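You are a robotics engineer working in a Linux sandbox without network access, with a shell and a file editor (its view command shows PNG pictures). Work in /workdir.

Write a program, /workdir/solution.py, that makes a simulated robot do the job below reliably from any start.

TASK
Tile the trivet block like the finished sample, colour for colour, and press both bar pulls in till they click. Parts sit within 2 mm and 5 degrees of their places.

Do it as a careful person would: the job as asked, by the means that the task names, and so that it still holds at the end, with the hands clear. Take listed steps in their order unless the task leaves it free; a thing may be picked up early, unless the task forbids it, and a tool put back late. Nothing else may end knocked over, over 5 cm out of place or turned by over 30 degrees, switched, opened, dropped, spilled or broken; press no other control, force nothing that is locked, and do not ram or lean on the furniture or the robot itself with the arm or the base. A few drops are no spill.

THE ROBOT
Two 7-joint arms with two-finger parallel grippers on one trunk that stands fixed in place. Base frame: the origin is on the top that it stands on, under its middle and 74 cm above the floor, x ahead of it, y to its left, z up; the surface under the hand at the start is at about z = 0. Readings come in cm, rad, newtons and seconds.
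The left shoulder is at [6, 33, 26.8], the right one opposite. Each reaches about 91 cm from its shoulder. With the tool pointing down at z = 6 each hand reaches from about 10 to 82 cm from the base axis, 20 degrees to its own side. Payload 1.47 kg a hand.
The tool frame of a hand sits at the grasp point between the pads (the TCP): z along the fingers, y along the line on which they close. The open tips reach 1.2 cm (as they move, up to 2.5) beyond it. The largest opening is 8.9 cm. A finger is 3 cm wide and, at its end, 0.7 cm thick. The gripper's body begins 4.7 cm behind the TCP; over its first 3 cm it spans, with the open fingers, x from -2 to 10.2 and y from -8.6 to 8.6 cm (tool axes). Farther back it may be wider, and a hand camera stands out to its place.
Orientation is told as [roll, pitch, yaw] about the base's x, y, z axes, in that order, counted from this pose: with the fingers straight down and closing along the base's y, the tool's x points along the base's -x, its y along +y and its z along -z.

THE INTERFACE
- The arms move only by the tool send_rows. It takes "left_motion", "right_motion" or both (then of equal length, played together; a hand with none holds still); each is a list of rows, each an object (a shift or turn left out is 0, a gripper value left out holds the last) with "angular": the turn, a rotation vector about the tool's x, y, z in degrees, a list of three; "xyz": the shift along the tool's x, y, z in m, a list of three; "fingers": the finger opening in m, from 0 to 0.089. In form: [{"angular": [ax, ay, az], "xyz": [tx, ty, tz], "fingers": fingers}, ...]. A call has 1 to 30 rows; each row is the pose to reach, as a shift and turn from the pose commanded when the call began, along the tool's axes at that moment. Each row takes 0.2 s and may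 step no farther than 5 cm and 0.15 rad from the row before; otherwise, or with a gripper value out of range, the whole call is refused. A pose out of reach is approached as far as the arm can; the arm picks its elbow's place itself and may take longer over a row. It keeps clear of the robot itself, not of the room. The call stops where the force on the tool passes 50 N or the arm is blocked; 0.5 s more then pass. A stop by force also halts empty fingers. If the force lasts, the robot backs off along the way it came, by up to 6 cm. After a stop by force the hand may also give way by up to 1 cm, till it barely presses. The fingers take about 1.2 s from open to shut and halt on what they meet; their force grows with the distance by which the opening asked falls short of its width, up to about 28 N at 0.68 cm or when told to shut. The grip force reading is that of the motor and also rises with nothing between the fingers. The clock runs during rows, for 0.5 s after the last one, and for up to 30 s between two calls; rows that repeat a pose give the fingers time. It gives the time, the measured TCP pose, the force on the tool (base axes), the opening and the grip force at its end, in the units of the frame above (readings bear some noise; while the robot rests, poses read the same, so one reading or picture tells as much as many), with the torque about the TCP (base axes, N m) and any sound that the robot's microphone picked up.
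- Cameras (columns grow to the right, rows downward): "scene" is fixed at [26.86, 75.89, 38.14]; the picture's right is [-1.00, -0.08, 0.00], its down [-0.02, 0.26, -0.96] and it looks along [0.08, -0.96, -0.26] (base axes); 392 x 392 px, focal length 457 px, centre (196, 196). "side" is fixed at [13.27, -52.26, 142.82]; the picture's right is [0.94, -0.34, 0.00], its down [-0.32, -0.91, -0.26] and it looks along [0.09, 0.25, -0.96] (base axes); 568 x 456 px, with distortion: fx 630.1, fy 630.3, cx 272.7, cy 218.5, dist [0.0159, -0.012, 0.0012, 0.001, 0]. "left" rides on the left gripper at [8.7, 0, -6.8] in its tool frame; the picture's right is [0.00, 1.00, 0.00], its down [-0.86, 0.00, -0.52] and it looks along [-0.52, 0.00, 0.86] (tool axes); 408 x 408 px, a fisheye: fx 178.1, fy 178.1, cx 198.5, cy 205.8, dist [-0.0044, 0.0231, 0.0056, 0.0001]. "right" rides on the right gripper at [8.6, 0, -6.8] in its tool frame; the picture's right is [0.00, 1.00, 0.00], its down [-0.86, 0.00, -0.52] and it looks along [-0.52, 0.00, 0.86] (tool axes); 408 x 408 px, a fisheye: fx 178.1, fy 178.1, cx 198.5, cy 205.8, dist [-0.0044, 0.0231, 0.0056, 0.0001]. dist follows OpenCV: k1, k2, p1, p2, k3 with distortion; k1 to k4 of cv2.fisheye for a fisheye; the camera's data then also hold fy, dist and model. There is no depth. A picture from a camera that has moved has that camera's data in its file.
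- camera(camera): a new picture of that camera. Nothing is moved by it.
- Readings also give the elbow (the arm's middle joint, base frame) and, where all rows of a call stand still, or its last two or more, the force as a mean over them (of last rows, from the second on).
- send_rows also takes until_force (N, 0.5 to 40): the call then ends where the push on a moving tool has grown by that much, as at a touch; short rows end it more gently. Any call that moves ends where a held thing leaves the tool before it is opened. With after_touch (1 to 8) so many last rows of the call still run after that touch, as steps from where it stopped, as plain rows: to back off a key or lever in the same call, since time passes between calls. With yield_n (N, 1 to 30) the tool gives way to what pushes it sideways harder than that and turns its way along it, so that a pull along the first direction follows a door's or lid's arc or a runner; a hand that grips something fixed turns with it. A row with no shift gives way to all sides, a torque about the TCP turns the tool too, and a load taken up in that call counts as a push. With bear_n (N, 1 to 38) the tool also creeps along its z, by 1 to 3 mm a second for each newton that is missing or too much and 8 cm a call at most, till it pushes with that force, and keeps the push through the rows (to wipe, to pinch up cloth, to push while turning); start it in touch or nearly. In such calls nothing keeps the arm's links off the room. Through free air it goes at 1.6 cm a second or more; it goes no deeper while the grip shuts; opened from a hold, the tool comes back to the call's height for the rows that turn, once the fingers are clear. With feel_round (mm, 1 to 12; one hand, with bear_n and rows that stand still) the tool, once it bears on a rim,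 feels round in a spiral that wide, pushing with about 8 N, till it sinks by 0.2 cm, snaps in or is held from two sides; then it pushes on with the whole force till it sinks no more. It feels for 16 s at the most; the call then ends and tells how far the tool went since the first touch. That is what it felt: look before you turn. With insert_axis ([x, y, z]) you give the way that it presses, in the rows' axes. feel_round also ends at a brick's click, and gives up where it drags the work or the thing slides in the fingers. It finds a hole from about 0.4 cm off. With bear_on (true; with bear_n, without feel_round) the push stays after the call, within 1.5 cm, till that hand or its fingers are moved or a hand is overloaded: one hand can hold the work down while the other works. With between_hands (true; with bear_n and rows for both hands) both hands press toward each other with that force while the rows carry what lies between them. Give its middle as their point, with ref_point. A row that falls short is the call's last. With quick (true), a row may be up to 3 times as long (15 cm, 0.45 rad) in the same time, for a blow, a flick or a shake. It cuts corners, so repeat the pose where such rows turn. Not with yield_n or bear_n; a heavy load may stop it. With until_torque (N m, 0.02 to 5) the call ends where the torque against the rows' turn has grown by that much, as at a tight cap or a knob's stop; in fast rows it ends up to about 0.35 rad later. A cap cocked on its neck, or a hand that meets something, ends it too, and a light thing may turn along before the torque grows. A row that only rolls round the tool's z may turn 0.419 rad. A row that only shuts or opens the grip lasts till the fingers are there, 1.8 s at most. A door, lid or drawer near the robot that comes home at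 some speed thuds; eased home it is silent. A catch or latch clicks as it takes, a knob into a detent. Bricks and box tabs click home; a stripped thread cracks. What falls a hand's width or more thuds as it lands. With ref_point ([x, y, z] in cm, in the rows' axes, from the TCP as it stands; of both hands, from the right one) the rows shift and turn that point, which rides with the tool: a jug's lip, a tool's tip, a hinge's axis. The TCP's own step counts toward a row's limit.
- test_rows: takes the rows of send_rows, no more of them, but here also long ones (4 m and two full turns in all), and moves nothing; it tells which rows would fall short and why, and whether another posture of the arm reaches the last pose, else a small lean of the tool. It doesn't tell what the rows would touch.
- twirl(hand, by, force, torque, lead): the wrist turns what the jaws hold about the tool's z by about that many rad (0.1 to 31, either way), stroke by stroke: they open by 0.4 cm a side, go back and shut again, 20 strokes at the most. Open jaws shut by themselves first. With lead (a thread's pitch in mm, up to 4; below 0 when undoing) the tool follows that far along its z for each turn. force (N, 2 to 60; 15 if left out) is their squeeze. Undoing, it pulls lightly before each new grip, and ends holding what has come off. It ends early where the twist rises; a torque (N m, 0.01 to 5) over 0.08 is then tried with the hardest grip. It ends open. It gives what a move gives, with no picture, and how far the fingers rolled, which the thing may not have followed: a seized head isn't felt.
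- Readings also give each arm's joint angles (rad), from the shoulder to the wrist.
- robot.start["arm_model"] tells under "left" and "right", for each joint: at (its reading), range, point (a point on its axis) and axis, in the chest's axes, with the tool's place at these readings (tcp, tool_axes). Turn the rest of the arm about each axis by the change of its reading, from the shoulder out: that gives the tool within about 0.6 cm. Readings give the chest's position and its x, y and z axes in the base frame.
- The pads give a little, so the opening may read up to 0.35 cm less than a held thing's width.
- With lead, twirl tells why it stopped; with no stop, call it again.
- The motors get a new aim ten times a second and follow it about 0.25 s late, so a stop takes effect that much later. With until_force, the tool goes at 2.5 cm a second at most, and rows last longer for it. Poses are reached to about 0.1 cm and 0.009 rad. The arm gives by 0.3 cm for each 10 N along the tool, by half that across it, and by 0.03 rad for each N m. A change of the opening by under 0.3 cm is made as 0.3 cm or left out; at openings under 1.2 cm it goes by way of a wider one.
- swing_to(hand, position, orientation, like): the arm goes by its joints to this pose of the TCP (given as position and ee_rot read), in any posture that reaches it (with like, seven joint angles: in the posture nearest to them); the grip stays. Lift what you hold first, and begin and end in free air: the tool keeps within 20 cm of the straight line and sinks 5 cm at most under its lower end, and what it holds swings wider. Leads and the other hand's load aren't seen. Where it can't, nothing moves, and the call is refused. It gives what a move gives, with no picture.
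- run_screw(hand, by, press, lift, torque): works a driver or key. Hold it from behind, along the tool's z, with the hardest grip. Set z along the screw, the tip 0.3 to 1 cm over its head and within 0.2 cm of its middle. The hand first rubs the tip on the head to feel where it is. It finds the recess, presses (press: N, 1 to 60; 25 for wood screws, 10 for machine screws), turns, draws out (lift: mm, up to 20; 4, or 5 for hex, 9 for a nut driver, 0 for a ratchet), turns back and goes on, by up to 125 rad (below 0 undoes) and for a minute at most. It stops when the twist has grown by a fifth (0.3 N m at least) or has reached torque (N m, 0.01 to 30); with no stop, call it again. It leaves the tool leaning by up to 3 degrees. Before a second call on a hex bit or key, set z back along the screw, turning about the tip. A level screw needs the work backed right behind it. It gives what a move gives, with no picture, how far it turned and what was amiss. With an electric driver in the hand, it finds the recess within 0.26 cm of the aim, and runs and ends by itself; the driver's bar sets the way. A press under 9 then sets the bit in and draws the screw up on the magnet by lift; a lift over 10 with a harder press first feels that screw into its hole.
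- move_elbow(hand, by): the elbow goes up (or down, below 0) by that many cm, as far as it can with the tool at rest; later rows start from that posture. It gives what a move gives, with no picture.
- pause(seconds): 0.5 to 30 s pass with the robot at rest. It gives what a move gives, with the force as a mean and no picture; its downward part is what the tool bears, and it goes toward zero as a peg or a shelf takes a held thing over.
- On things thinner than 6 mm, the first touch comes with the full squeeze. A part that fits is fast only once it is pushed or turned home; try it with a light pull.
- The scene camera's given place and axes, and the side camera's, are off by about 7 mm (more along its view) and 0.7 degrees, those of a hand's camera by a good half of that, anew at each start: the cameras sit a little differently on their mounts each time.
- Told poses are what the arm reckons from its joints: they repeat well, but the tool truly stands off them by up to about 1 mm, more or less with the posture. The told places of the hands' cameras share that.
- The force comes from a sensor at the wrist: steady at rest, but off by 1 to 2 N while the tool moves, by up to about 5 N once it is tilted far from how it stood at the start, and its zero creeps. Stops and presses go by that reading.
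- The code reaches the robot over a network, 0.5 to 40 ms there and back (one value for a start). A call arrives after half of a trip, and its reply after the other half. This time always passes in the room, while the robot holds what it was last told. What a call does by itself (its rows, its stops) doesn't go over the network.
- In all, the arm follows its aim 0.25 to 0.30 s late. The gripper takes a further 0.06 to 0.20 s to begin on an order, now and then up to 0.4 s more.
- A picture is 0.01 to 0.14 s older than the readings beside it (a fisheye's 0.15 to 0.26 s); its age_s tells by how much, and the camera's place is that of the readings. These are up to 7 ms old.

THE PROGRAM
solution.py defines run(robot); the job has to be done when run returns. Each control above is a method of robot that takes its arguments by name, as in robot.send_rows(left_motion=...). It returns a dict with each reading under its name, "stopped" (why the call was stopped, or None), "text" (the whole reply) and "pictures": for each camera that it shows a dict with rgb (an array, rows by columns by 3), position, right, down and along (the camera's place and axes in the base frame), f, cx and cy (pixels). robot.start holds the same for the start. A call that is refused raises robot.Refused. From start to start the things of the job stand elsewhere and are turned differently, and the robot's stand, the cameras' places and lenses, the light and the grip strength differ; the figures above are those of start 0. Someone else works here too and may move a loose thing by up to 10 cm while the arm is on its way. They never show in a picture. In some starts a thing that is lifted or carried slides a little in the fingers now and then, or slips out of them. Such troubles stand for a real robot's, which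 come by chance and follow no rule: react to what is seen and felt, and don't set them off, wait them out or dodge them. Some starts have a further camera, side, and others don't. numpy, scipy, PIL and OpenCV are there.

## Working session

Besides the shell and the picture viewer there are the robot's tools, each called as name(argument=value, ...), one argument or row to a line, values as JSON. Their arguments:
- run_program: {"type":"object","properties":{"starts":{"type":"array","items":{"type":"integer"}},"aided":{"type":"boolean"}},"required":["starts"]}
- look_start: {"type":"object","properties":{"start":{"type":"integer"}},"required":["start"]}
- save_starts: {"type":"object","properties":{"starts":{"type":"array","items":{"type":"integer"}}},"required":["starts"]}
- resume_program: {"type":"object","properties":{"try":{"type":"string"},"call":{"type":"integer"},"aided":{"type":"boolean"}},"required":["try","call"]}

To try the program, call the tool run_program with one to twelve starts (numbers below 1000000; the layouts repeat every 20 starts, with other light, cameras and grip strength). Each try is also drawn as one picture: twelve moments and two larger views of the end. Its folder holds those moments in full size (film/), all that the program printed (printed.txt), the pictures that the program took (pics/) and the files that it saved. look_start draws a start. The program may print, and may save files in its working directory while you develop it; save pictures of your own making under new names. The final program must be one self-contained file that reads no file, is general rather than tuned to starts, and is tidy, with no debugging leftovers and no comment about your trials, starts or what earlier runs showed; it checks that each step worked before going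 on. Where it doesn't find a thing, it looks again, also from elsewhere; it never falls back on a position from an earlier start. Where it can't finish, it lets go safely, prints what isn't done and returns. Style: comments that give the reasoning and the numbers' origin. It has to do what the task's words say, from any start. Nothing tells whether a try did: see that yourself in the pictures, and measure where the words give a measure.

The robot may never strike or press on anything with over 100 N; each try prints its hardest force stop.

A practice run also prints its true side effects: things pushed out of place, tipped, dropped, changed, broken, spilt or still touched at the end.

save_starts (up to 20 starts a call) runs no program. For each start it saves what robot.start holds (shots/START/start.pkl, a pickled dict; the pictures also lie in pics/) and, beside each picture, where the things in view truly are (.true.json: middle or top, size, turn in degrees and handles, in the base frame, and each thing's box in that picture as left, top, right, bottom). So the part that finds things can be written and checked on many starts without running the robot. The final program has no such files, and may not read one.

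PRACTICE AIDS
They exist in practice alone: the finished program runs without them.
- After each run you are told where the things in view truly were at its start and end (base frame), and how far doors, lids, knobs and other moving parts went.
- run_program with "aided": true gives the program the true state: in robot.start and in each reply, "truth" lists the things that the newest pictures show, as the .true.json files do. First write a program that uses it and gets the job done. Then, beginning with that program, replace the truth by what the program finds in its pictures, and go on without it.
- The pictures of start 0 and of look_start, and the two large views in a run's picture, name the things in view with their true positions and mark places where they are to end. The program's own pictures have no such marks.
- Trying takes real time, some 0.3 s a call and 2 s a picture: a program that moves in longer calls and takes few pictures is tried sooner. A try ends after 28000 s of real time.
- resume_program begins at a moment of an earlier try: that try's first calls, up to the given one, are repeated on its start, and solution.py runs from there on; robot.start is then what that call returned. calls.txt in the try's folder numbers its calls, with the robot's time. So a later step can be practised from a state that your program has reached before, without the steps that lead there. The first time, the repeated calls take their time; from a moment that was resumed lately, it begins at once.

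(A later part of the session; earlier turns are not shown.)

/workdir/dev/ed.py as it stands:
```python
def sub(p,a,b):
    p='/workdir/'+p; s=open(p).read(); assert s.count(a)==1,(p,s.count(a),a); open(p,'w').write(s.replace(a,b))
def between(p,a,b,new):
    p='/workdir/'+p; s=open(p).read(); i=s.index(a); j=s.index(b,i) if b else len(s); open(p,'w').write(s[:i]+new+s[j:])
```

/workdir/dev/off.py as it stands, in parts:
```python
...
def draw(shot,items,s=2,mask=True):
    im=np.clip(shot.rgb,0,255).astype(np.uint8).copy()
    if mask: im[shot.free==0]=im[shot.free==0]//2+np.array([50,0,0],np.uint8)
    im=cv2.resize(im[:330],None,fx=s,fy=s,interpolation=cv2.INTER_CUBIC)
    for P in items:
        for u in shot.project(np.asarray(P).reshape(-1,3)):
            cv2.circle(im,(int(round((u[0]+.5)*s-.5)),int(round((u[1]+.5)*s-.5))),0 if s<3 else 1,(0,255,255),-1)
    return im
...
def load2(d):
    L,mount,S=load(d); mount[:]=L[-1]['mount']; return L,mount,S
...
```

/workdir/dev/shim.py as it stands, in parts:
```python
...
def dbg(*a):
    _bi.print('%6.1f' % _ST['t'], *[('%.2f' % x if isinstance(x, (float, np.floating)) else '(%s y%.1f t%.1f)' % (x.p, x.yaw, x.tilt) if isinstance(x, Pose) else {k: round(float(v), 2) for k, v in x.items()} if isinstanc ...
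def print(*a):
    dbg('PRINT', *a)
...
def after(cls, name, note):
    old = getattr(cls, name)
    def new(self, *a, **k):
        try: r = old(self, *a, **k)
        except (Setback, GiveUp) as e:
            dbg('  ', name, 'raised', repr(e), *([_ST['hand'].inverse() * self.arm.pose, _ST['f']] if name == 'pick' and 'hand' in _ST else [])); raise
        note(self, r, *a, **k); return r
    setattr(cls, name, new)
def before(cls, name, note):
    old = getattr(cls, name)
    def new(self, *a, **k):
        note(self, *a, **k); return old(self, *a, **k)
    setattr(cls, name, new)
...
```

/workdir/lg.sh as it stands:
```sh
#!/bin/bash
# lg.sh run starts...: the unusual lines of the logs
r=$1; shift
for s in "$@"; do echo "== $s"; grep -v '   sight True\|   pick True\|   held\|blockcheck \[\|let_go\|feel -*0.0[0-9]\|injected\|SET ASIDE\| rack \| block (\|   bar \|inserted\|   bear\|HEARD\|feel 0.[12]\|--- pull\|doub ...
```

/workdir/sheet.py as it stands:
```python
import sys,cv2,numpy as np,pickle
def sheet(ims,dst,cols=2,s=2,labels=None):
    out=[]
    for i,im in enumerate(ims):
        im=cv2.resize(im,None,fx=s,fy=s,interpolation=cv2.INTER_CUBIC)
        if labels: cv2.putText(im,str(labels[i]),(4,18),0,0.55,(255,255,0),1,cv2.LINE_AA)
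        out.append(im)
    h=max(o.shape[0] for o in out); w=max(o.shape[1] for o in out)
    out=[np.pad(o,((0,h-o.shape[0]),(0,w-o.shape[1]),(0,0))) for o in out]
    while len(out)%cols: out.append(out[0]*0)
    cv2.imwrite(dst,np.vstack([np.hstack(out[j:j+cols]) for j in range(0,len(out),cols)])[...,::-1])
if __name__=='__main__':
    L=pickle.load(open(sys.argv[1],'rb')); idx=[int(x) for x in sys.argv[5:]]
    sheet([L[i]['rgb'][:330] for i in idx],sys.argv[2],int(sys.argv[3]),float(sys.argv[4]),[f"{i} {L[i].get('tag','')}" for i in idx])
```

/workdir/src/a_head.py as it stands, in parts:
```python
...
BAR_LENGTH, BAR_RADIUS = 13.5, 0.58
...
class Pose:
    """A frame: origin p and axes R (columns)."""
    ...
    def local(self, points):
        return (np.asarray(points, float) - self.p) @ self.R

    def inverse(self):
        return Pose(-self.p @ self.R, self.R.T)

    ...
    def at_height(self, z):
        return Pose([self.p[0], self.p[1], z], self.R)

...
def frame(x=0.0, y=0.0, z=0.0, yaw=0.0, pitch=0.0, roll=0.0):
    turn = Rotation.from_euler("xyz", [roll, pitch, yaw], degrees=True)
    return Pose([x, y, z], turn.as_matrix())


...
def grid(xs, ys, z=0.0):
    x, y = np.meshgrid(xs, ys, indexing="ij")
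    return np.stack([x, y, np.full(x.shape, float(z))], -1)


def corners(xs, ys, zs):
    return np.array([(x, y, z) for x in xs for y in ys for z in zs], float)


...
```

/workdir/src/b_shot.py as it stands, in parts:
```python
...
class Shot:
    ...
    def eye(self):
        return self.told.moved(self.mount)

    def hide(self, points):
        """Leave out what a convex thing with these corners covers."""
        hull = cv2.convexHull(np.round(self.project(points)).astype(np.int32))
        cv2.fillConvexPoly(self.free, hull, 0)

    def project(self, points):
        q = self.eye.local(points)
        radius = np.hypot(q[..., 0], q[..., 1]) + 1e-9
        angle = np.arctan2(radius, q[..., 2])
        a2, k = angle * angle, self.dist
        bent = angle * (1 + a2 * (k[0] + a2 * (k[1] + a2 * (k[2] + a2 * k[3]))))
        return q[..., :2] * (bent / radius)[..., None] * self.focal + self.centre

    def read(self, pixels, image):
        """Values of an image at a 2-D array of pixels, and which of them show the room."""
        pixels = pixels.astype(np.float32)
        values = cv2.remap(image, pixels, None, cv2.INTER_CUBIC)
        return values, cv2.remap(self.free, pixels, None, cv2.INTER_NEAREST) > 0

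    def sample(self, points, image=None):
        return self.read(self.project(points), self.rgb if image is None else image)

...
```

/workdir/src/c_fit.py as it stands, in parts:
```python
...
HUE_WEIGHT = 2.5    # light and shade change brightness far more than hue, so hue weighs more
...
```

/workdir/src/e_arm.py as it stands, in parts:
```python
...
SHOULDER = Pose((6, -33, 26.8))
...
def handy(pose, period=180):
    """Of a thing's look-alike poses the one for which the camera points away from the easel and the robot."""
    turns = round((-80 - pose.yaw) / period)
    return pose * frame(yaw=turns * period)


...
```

```bash
cd /workdir; ./lg.sh 017 134 | head -24 | cut -c1-170; ./lg.sh 017 137 | cut -c1-150 | grep -v 'TOUR\|match'
```

```text
== 134
 54.7 match True 16 [0.04 0.21 0.18 0.16 0.11 0.28 0.13 0.07 0.19 0.13 0.13 0.1 0.04 0.03 0.06 0.1 ]
 54.7 --- row 3, 1 to 1 call 36
 68.3 pick raised Setback('the fingers did not shut on it') ([ 0.06 -0.01 -0. ] y0.3 t0.4) [0.1, 0.4, 0.2]
 68.3 PRINT row 3, 1 to 1: the fingers did not shut on it
 73.1 SEARCH 19 ([29.82 -6.72 -2. ] y1.6 t0.0) err [-0.01 -0.05 -0.07] dyaw -0.4 tilt 0
 85.0 MEND ([ 21.03 -51.63 27.03] y1.6 t0.6) [-13.21, -55.62, 29.69]
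 87.7 MENDED ([ 35.35 -16.8 33.55] y-0.1 t0.1) [2.61, -43.81, 54.29]
 93.5 pick raised Setback('the arm does not reach there') ([0.35 0.24 2.65] y-0.3 t0.3) [0.2, 0.2, 0.0]
 93.5 PRINT row 3, 1 to 1: the arm does not reach there
 100.9 SEARCH 22 ([29.8 -6.74 -2. ] y1.5 t0.0) err [-0.03 -0.03 -0.07] dyaw -0.4 tilt 0
 113.4 MEND ([ 21.06 -51.49 27.08] y1.2 t0.3) [-13.3, -55.49, 29.69]
 116.2 MENDED ([ 35.34 -16.8 33.55] y0.0 t0.2) [2.52, -43.82, 54.32]
 121.9 pick raised Setback('the arm does not reach there') ([0.27 0.23 2.25] y-0.3 t0.8) [0.2, 0.4, 0.3]
 121.9 PRINT row 3, 1 to 1: the arm does not reach there
 129.1 SEARCH 25 ([29.81 -6.73 -2. ] y-88.4 t0.0) err [-0.03 -0.04 -0.07] dyaw -0.3 tilt 0
 141.9 MEND ([ 20.59 -51.55 27.06] y1.1 t0.5) [-13.89, -55.0, 29.78]
 144.6 MENDED ([ 35.36 -16.74 33.52] y0.2 t0.2) [2.58, -43.8, 54.31]
 150.2 pick raised Setback('the arm does not reach there') ([0.18 0.26 3.21] y-0.6 t0.8) [0.3, 0.4, 0.2]
 150.2 PRINT row 3, 1 to 1: the arm does not reach there
 157.6 SEARCH 28 ([29.8 -6.73 -2. ] y1.7 t0.0) err [-0.03 -0.03 -0.07] dyaw -0.2 tilt 0
 170.1 MEND ([ 20.49 -51.71 27.05] y1.3 t0.4) [-13.91, -55.01, 29.6]
 172.2 MENDED ([ 35.37 -16.66 33.56] y-0.1 t0.1) [2.6, -43.8, 54.3]
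 177.0 pick raised Setback('the arm does not reach there') ([0.33 0.05 3.87] y-0.6 t0.7) [0.1, 0.4, 0.2]
== 137
 50.4 --- row 3, 1 to 1 call 36
 63.7 pick raised Setback('the fingers did not shut on it') ([-0.04 0.05 -0.01] y0.4 t0.1) [0.3, 0.3, 0.1]
 63.7 PRINT row 3, 1 to 1: the fingers did not shut on it
 77.7 SEARCH 22 ([38.54 1.89 -2. ] y0.1 t0.0) err [-0.1 0.05 0. ] dyaw 0.1 tilt 0
 264.7 --- row 5, 3 to 5 call 165
 272.2 STOPPED stopped in row 5 (right hand): the held thing left the tool; the commanded pose is now the measured one
 272.2 PRINT row 5, 3 to 5: it slipped out of the fingers
 276.8 SEARCH 41 ([-22.71 7.89 -2. ] y1.3 t0.0) err [ 0.07 -0.01 0. ] dyaw 0.3 tilt 0
 292.5 STOPPED stopped in row 16 (right hand): the held thing left the tool; the commanded pose is now the measured one
 292.5 PRINT row 5, 3 to 5: it slipped out of the fingers
 299.1 SEARCH 44 ([-2.11 0.32 2. ] y-7.3 t0.5) err [-0.03 -0.01 0. ] dyaw -0.4 tilt 0
 315.8 pick False ([ 0.02 0. -1.61]) 3.80 2.21 err [ 0.08 -0.01 0. ] dyaw -0.6 tilt 0
 348.2 --- row 5, 6 to 8 call 208
 357.6 STOPPED stopped in row 7 (right hand): the held thing left the tool; the commanded pose is now the measured one
 357.6 PRINT row 5, 6 to 8: it slipped out of the fingers
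 362.0 SEARCH 50 ([-21.43 11.39 -2. ] y2.5 t0.0) err [-0.03 0. 0. ] dyaw -0.6 tilt 0
 461.7 --- row 4, 1 to 4 call 278
 471.2 STOPPED stopped in row 10 (right hand): the held thing left the tool; the commanded pose is now the measured one
 471.2 PRINT row 4, 1 to 4: it slipped out of the fingers
 475.8 SEARCH 61 ([-16.36 0.19 0.34] y-1.1 t30.6) err [-0.04 0.34 -0.06] dyaw -0.1 tilt 30
 492.6 pick False ([ 0.87 0. -1.13]) 3.80 2.21 err [ 0.07 0.24 -0.07] dyaw -0.4 tilt 30
 503.7 sight False 62 ([30.06 10.3 1.9 ] y-89.8 t0.1) err [0.06 1.1 0. ] dyaw -0.8 tilt 0
 508.3 SEARCH 65 ([-31.09 2.44 -2. ] y0.5 t0.0) err [ 0.03 -0.03 0. ] dyaw -0.6 tilt 0
 524.7 STOPPED stopped in row 13 (right hand): the held thing left the tool; the commanded pose is now the measured one
 524.7 PRINT row 4, 1 to 4: it slipped out of the fingers
 529.3 SEARCH 68 ([-14.37 0.94 1.02] y22.5 t5.9) err [ 0. 0.05 -0.08] dyaw -0.6 tilt 6
 547.4 pick False ([-0.97 0. -1.77]) 3.80 2.21 err [ 0.04 0.06 -0.08] dyaw 0.1 tilt 6
 563.5 MEND ([30.3 12.34 27.07] y-90.4 t0.6) [29.7, -29.81, 44.59]
 567.1 MENDED ([ 42.05 -19.38 26.12] y-0.2 t0.1) [7.78, -44.59, 54.2]
 615.7 --- row 4, 6 to 8 call 360
 674.1 drop row 10 of 17 ([-11.86 3.42 9.59] y69.6 t0.3)
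 703.7 drop row 4 of 17 ([10.03 10.09 9.5 ] y28.6 t0.3)
 723.1 END calls 457 pics 110 cpu 72.88
```

```bash
cd /workdir && ./lg.sh 017 120 122 126 129 130 138 139 147 | grep -v 'TOUR\|match\|MENDED\|STOPPED\|END calls\|--- row\|pick raised' | cut -c1-120
```

```text
== 120
 134.7 PRINT row 3, 7 to 8: it slipped out of the fingers
 139.4 SEARCH 25 ([32.2 2.78 -2. ] y-0.4 t0.0) err [-0.06 -0.01 -0.08] dyaw -0.4 tilt 0
 467.7 drop row 6 of 17 ([-10.47 7.82 9.49] y42.1 t0.2)
 497.1 drop row 9 of 17 ([11.53 4.46 9.46] y62.7 t0.2)
== 122
 379.3 MEND ([24.02 11.35 27.02] y-90.3 t0.3) [29.7, -30.3, 44.6]
 462.3 drop row 8 of 17 ([-11.23 5.57 9.53] y55.7 t0.4)
 491.9 drop row 3 of 17 ([ 9.53 11.13 9.44] y20.9 t0.4)
== 126
 207.1 PRINT row 1, 6 to 8: the fingers did not shut on it
 223.4 SEARCH 34 ([31.98 14.3 -2. ] y1.8 t0.0) err [ 0.01 -0.05 -0.07] dyaw -0.1 tilt 0
 499.9 drop row 6 of 17 ([-10.53 7.83 9.57] y41.4 t0.3)
 531.7 drop row 9 of 17 ([11.58 4.5 9.51] y62.6 t0.4)
== 129
 460.1 drop row 2 of 17 ([-9.24 12.33 9.59] y14.2 t0.3)
 487.5 drop row 8 of 17 ([11.19 5.55 9.57] y55.4 t0.3)
== 130
 88.5 PRINT row 3, 2 to 4: it slipped out of the fingers
 93.2 SEARCH 21 ([-22.59 13.07 -2. ] y-5.0 t0.0) err [ 0.04 0.09 -0.05] dyaw 0.1 tilt 0
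 182.5 PRINT row 1, 1 to 3: it slipped out of the fingers
 187.3 SEARCH 30 ([21.17 6.55 -2. ] y3.1 t0.0) err [ 0.09 0.02 -0.05] dyaw 0.2 tilt 0
 511.2 drop row 9 of 17 ([-11.6 4.43 9.53] y62.9 t0.3)
 540.2 drop row 1 of 17 ([ 8.87 13.45 9.5 ] y7.2 t0.2)
== 138
 458.5 drop row 14 of 17 ([-12.9 0.01 7.15] y89.9 t0.2)
 487.1 drop row 1 of 17 ([ 8.93 13.41 9.55] y7.5 t0.2)
== 139
 141.0 PRINT row 3, 7 to 8: it slipped out of the fingers
 147.9 SEARCH 25 ([ 7.74 -0.02 0.96] y-0.1 t6.4) err [ 0.04 -5.16 -0.13] dyaw 0.1 tilt 0
 271.2 PRINT row 5, 3 to 5: it slipped out of the fingers
 275.9 SEARCH 37 ([-22.74 8.07 -2. ] y1.1 t0.0) err [ 0.03 -0.06 -0.09] dyaw 0.2 tilt 0
 426.4 MEND ([24.8 11.32 26.99] y-90.6 t0.6) [30.71, -30.0, 43.21]
 514.2 drop row 12 of 17 ([-12.6 1.11 9.58] y82.9 t0.3)
 546.6 drop row 1 of 17 ([ 8.93 13.37 9.51] y7.3 t0.3)
== 147
 209.2 PRINT row 1, 6 to 8: it slipped out of the fingers
 215.9 SEARCH 31 ([2.73 0.65 2.03] y1.5 t1.9) err [-0.05 0.08 -0.04] dyaw -0.3 tilt 0
 231.8 pick False ([ 0. 0. -1.63]) 3.80 2.21 err [ 0. 0.07 -0.03] dyaw -0.4 tilt 0
 316.2 PRINT row 5, 6 to 8: it slipped out of the fingers
 320.9 SEARCH 41 ([21.98 11.76 -2. ] y1.7 t0.0) err [ 0.04 0.06 -0.07] dyaw -0.1 tilt 0
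 521.9 drop row 1 of 17 ([-8.79 13.47 9.5 ] y7.2 t0.2)
 548.6 drop row 3 of 17 ([ 9.63 11.21 9.53] y21.3 t0.3)
```

```bash
cd /workdir/dev && python3 - <<'E'
from ed import *
between('src/e_arm.py','def handy(','def camera_over','''def handy(pose, period=180):
    """Of a thing's look-alike poses the one for which the camera points away from the easel and the robot.

    Outboard of the shoulder the wrist's range ends sooner, so there the choice swings round with the arm."""
    x, y, _ = pose.p - SHOULDER.p
    best = -80 + 0.6 * min(math.degrees(math.atan2(y, x)), 0)
    return pose * frame(yaw=round((best - pose.yaw) / period) * period)


''')
E
cat > pl.py <<'E'
from off import *
import re
POST = (4.8, 0.45, 4.5)
RODS = np.array([(x, 0, 0, 1, 0, 0, BAR_RADIUS) for x in np.linspace(-6.4, 6.4, 16)]
                + [(x, 0, -z, 0, 0, 1, POST[1]) for x in (-POST[0], POST[0]) for z in (1.1, 1.6, 2.1, 2.6, 3.6, 4.0)])
def tones(shot, blur=0.8):
    image = np.log(cv2.GaussianBlur(shot.rgb, (0, 0), blur) + 15)
    light = image.mean(2, keepdims=True)
    return light + HUE_WEIGHT * (image - light)
def hide_pull(shot, pose):
    shot.hide(pose(corners((-7, 7), (-0.8, 0.8), (-0.8, 0.8))))
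    for x in (-POST[0], POST[0]): shot.hide(pose(corners((x - 0.7, x + 0.7), (-0.7, 0.7), (0, -POST[2]))))
def cases():
    for d in sorted(glob.glob('/workdir/runs/017_*')):
        d = os.path.basename(d); txt = open(f'/workdir/runs/{d}/dbg.txt').read()
        T = [(int(a), int(b)) for a, b in re.findall(r'TOUR \w+ (\d+) (\d+)', txt)]
        drops = [np.array(x.split(), float) for x in re.findall(r'drop row.*\(\[(.*)\]', txt)]
        if len(T) < 3: continue
        L, m, S = load2(d); b = Pose(*L[-1]['block']); rack = Pose(*L[-1]['rack'])
        for k in (1, 2): yield d, k, b, rack, [S(i) for i in range(*T[k - 1])], [S(i) for i in range(*T[k])], b(drops[k - 1])
if __name__ == '__main__':
    ims = []; lab = []
    for d, k, b, rack, A, B, at in cases():
        i = int(np.argmin([np.linalg.norm(s.eye.p[:2] - at[:2]) for s in A]))
        st = np.arange(-13, 13, 0.1); pts = b(grid(st, st) + [*b.local(at)[:2], -1])
        a, c = A[i].sample(pts, tones(A[i]))[0], B[i].sample(pts, tones(B[i]))[0]
        df = c - a; df -= np.median(df.reshape(-1, 3), 0); l = df.mean(2, keepdims=True)
        ch = np.linalg.norm(df - 0.6 * l, axis=2)
        ims.append(np.hstack([np.clip(B[i].sample(pts)[0] * 1.2, 0, 255), np.dstack([np.clip(ch * 400, 0, 255)] * 3)]).astype(np.uint8)); lab.append(f'{d[-3:]}/{k}')
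    sheet(ims, '/workdir/v/a.png', 3, 1, lab)
E
python3 pl.py
```

```text
(no output)
```

View /workdir/v/a.png

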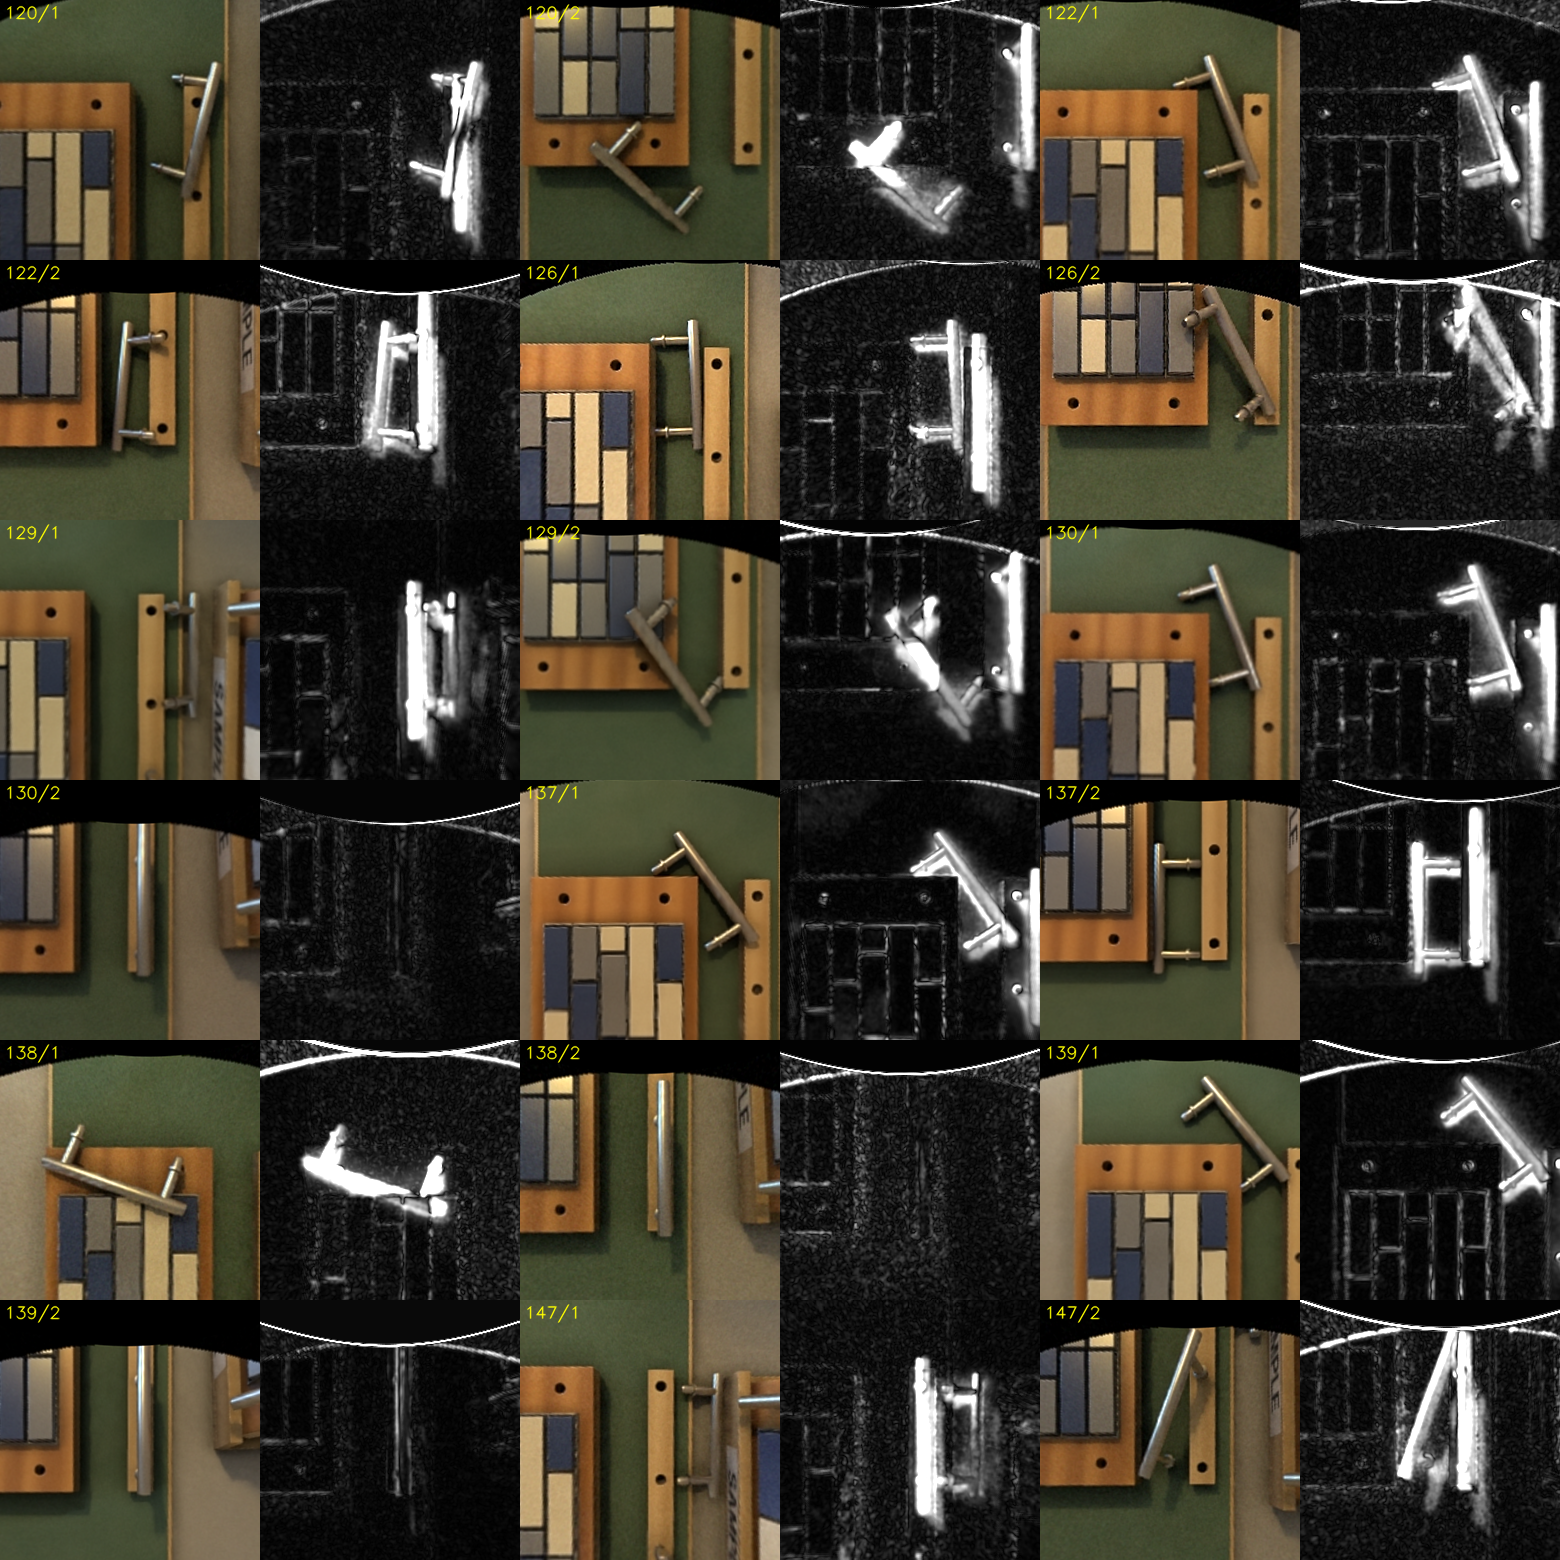

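```bash
cd /workdir/dev && cat > pm.py <<'E'
from pl import *
class Change:
    def __init__(self, before, after, ground):
        self.shot = after
        pixels = [shot.project(ground).reshape(-1, 2) for shot in (before, after)]
        warp = cv2.estimateAffine2D(*pixels)[0]
        old, free = (cv2.warpAffine(image, warp, after.free.shape) for image in (tones(before), before.free))
        new = tones(after)
        difference = new - old - np.median((new - old)[after.free > 0], 0)
        size = np.linalg.norm(difference - 0.6 * difference.mean(2, keepdims=True), axis=2)
        self.free = free
        self.image = np.dstack([new, size ** 2 / (size ** 2 + K ** 2)])
        after.free = after.free & free
K = 0.2
def rate(changes, places, turns):
    axis = places[:, None] + np.einsum("nij,mj->nmi", turns, RODS[:, :3])
    along = np.einsum("nij,mj->nmi", turns, RODS[:, 3:6])
    total = weight = 0
    for change in changes:
        shot = change.shot
        beside = np.cross(axis - shot.eye.p, along)
        beside /= np.linalg.norm(beside, axis=2, keepdims=True)
        middle = shot.project(axis)
        radius = shot.project(axis + beside * RODS[:, 6:]) - middle
        pixel = 1.2 * radius / np.linalg.norm(radius, axis=2, keepdims=True)
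        sides = []
        for way in (-1, 1):
            (inside, seen), (outside, _) = (shot.read(middle + way * (radius + k * pixel), change.image) for k in (-1, 1))
            step = np.linalg.norm((inside - outside)[..., :3], axis=2)
            sides.append(seen * np.maximum(inside[..., 3], 0) * (0.3 + 0.7 * step / (step + 0.35)))
        total = total + np.sqrt(sides[0] * sides[1]); weight = weight + seen
    s = total / np.maximum(weight, 2)
    return (s[:, :16].mean(1) + np.sqrt(s[:, 16:22].mean(1) * s[:, 22:].mean(1))) / 2
def spot_pull(changes, middle, rng):
    steps = np.arange(-14, 14, 0.5)
    cells = np.concatenate([grid(steps, steps, z) for z in np.arange(-0.4, 8, 0.5)]) + middle
    looks = [change.shot.sample(cells, change.image[..., 3].copy()) for change in changes]
    odds = (sum(value * seen for value, seen in looks) / np.maximum(sum(seen for _, seen in looks), 2)).ravel()
    cells = cells.reshape(-1, 3)[np.argsort(-odds)[:TOP]]
    a, b = rng.choice(cells, (2, 12000))
    way = b - a
    ok = np.hypot(*way[:, :2].T) > np.maximum(5, np.abs(way[:, 2])) 
    a, b, way = a[ok], b[ok], way[ok]
    places = (a + b) / 2
    turns = Rotation.from_euler("xyz", np.stack([rng.uniform(-np.pi, np.pi, len(way)), -np.arctan2(way[:, 2], np.hypot(*way[:, :2].T)), np.arctan2(way[:, 1], way[:, 0])], 1))
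    for keep, along, roll, across in STAGES:
        best = np.argsort(-rate(changes, places, turns.as_matrix()))[:keep].repeat(N // keep)
        step = rng.normal(size=(len(best), 6)) * [along, across, across, roll, across / 5, across / 5]
        step[::N // keep] = 0
        places, turns = places[best] + turns[best].apply(step[:, :3]), turns[best] * Rotation.from_rotvec(step[:, 3:] * [0, 1, 1]) * Rotation.from_rotvec(step[:, 3:] * [1, 0, 0])
    scores = rate(changes, places, turns.as_matrix())
    return scores.max(), Pose(places[scores.argmax()], turns[int(scores.argmax())].as_matrix())
TOP, N = 600, 4000
STAGES = [(200, 1.5, 1.5, 0.2), (200, 1.0, 1.0, 0.15), (100, 0.5, 0.5, 0.12), (100, 0.25, 0.2, 0.1), (40, 0.15, 0.1, 0.08), (10, 0.08, 0.05, 0.05), (4, 0.04, 0.03, 0.03)]
def wire(p):
    pts = [(x, 0, 0) for x in np.linspace(-6.75, 6.75, 40)] + [(x, 0, -z) for x in (-4.8, 4.8) for z in np.linspace(0, 4.5, 14)]
    return p(np.array(pts))
if __name__ == '__main__':
    ims = []; lab = []
    for d, k, b, rack, A, B, at in cases():
        if (d[-3:], k) in (('130', 2), ('138', 2), ('139', 2)) and len(sys.argv) > 1: continue
        t = time.time()
        mat = b.p[2] - 3; middle = np.array([*at[:2], mat])
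        near = np.argsort([np.linalg.norm((s.eye.p - middle - b.R[:, 0] * -3)[:2]) for s in A])[:4]
        for i in near: hide_pull(A[i], rack.at_height(mat + 4.65) * frame((2 * k - 3) * 8.5, 0.3))
        ch = [Change(A[i], B[i], grid((-10, 0, 10), (-10, 0, 10), 2) + middle) for i in near]
        rs_ = [spot_pull(ch, middle, np.random.default_rng(s)) for s in range(2)]
        sc, p = rs_[0]; q = b.inverse() * p
        print(d[-3:], k, [round(float(r[0]), 2) for r in rs_], q.p, 'pins', -q.R[:, 2], 'diff', (rs_[1][1].p - p.p).round(2), (rs_[1][1].R[:, 2] - p.R[:, 2]).round(2), '%.1fs' % ((time.time() - t) / 2))
        im = draw(B[near[0]], [wire(p)], 3, False); c = (B[near[0]].project(p.p) * 3).astype(int)
        im = np.pad(im, ((230, 230), (230, 230), (0, 0)))[c[1]:c[1] + 460, c[0]:c[0] + 460]
        ims.append(im); lab.append(f'{d[-3:]}/{k} {sc:.2f}')
    sheet(ims, '/workdir/v/a.png', 6, 0.6, lab)
E
python3 pm.py
```

```text
120 1 [0.52, 0.53] [-10.605  16.369  -2.514] pins [ 0.323  0.042 -0.945] diff [-0.21 -0.94  1.74] [-0.02 -0.29  0.05] 1.2s
120 2 [0.68, 0.68] [17.431  3.645 -0.396] pins [-0.74   0.667 -0.088] diff [-0.06  0.05 -0.03] [-0.01  0.01 -0.03] 1.0s
122 1 [0.66, 0.66] [-12.596  11.795  -1.581] pins [ 0.3   -0.953 -0.04 ] diff [-0.   -0.01  0.01] [-0.    0.    0.01] 1.1s
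122 2 [0.64, 0.64] [ 9.208 10.108 -2.74 ] pins [-0.115  0.253 -0.96 ] diff [-0.01 -0.   -0.03] [-0.02  0.01 -0.  ] 1.0s
126 1 [0.64, 0.64] [-11.082  12.511  -2.767] pins [ 0.018 -0.984  0.176] diff [-0.02 -0.02  0.02] [0. 0. 0.] 1.0s
126 2 [0.6, 0.6] [ 8.136 11.094 -0.141] pins [ 0.529 -0.748  0.402] diff [ 0.    0.02 -0.09] [-0.01 -0.   -0.02] 1.0s
129 1 [0.52, 0.52] [-7.549 16.291 -1.304] pins [-0.239  0.077 -0.968] diff [ 0.01  0.05 -0.28] [-0.02  0.02  0.  ] 1.0s
129 2 [0.61, 0.61] [13.476  7.208  1.164] pins [-0.686  0.664 -0.299] diff [-0.02 -0.01 -0.02] [-0.01  0.   -0.02] 1.0s
130 1 [0.62, 0.62] [-14.164  11.012  -1.69 ] pins [ 0.312 -0.948 -0.056] diff [ 0.01 -0.01  0.  ] [ 0. -0. -0.] 1.1s
130 2 [0.13, 0.12] [ 6.346 24.521  0.42 ] pins [0.411 0.568 0.713] diff [ 2.62 -3.6  -0.84] [-0.29 -0.58  0.23] 1.1s
137 1 [0.67, 0.67] [-14.456  10.043  -1.735] pins [ 0.557 -0.83  -0.012] diff [-0.    0.01  0.02] [-0.    0.    0.01] 1.1s
137 2 [0.53, 0.53] [ 9.675  8.87  -1.306] pins [ 0.043  0.591 -0.806] diff [-0.    0.03  0.17] [ 0.03 -0.01  0.02] 1.1s
138 1 [0.69, 0.69] [-11.254  -1.374   1.346] pins [-0.94   0.327 -0.1  ] diff [-0.02 -0.   -0.  ] [-0.    0.    0.01] 1.0s
138 2 [0.17, 0.18] [ 3.765  7.865 -3.024] pins [ 0.003 -0.223 -0.975] diff [ 0.04 -0.23  0.54] [-0.02 -0.1  -0.  ] 1.2s
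139 1 [0.67, 0.67] [-17.085   8.755  -1.969] pins [ 0.608 -0.794 -0.01 ] diff [ 0.01 -0.   -0.03] [ 0. -0. -0.] 1.0s
139 2 [0.08, 0.11] [10.681  0.583 -3.142] pins [ 0.017 -0.094 -0.995] diff [25.04  6.35  2.13] [-0.79  0.69 -1.12] 1.1s
147 1 [0.54, 0.54] [-7.079 16.55  -2.725] pins [ 0.12   0.005 -0.993] diff [-0.02  0.05  0.02] [-0.01  0.01 -0.  ] 1.1s
147 2 [0.57, 0.57] [ 7.952 11.346  1.467] pins [-0.046  0.07  -0.996] diff [-0.02 -0.06  0.08] [-0.03  0.   -0.  ] 1.0s
```

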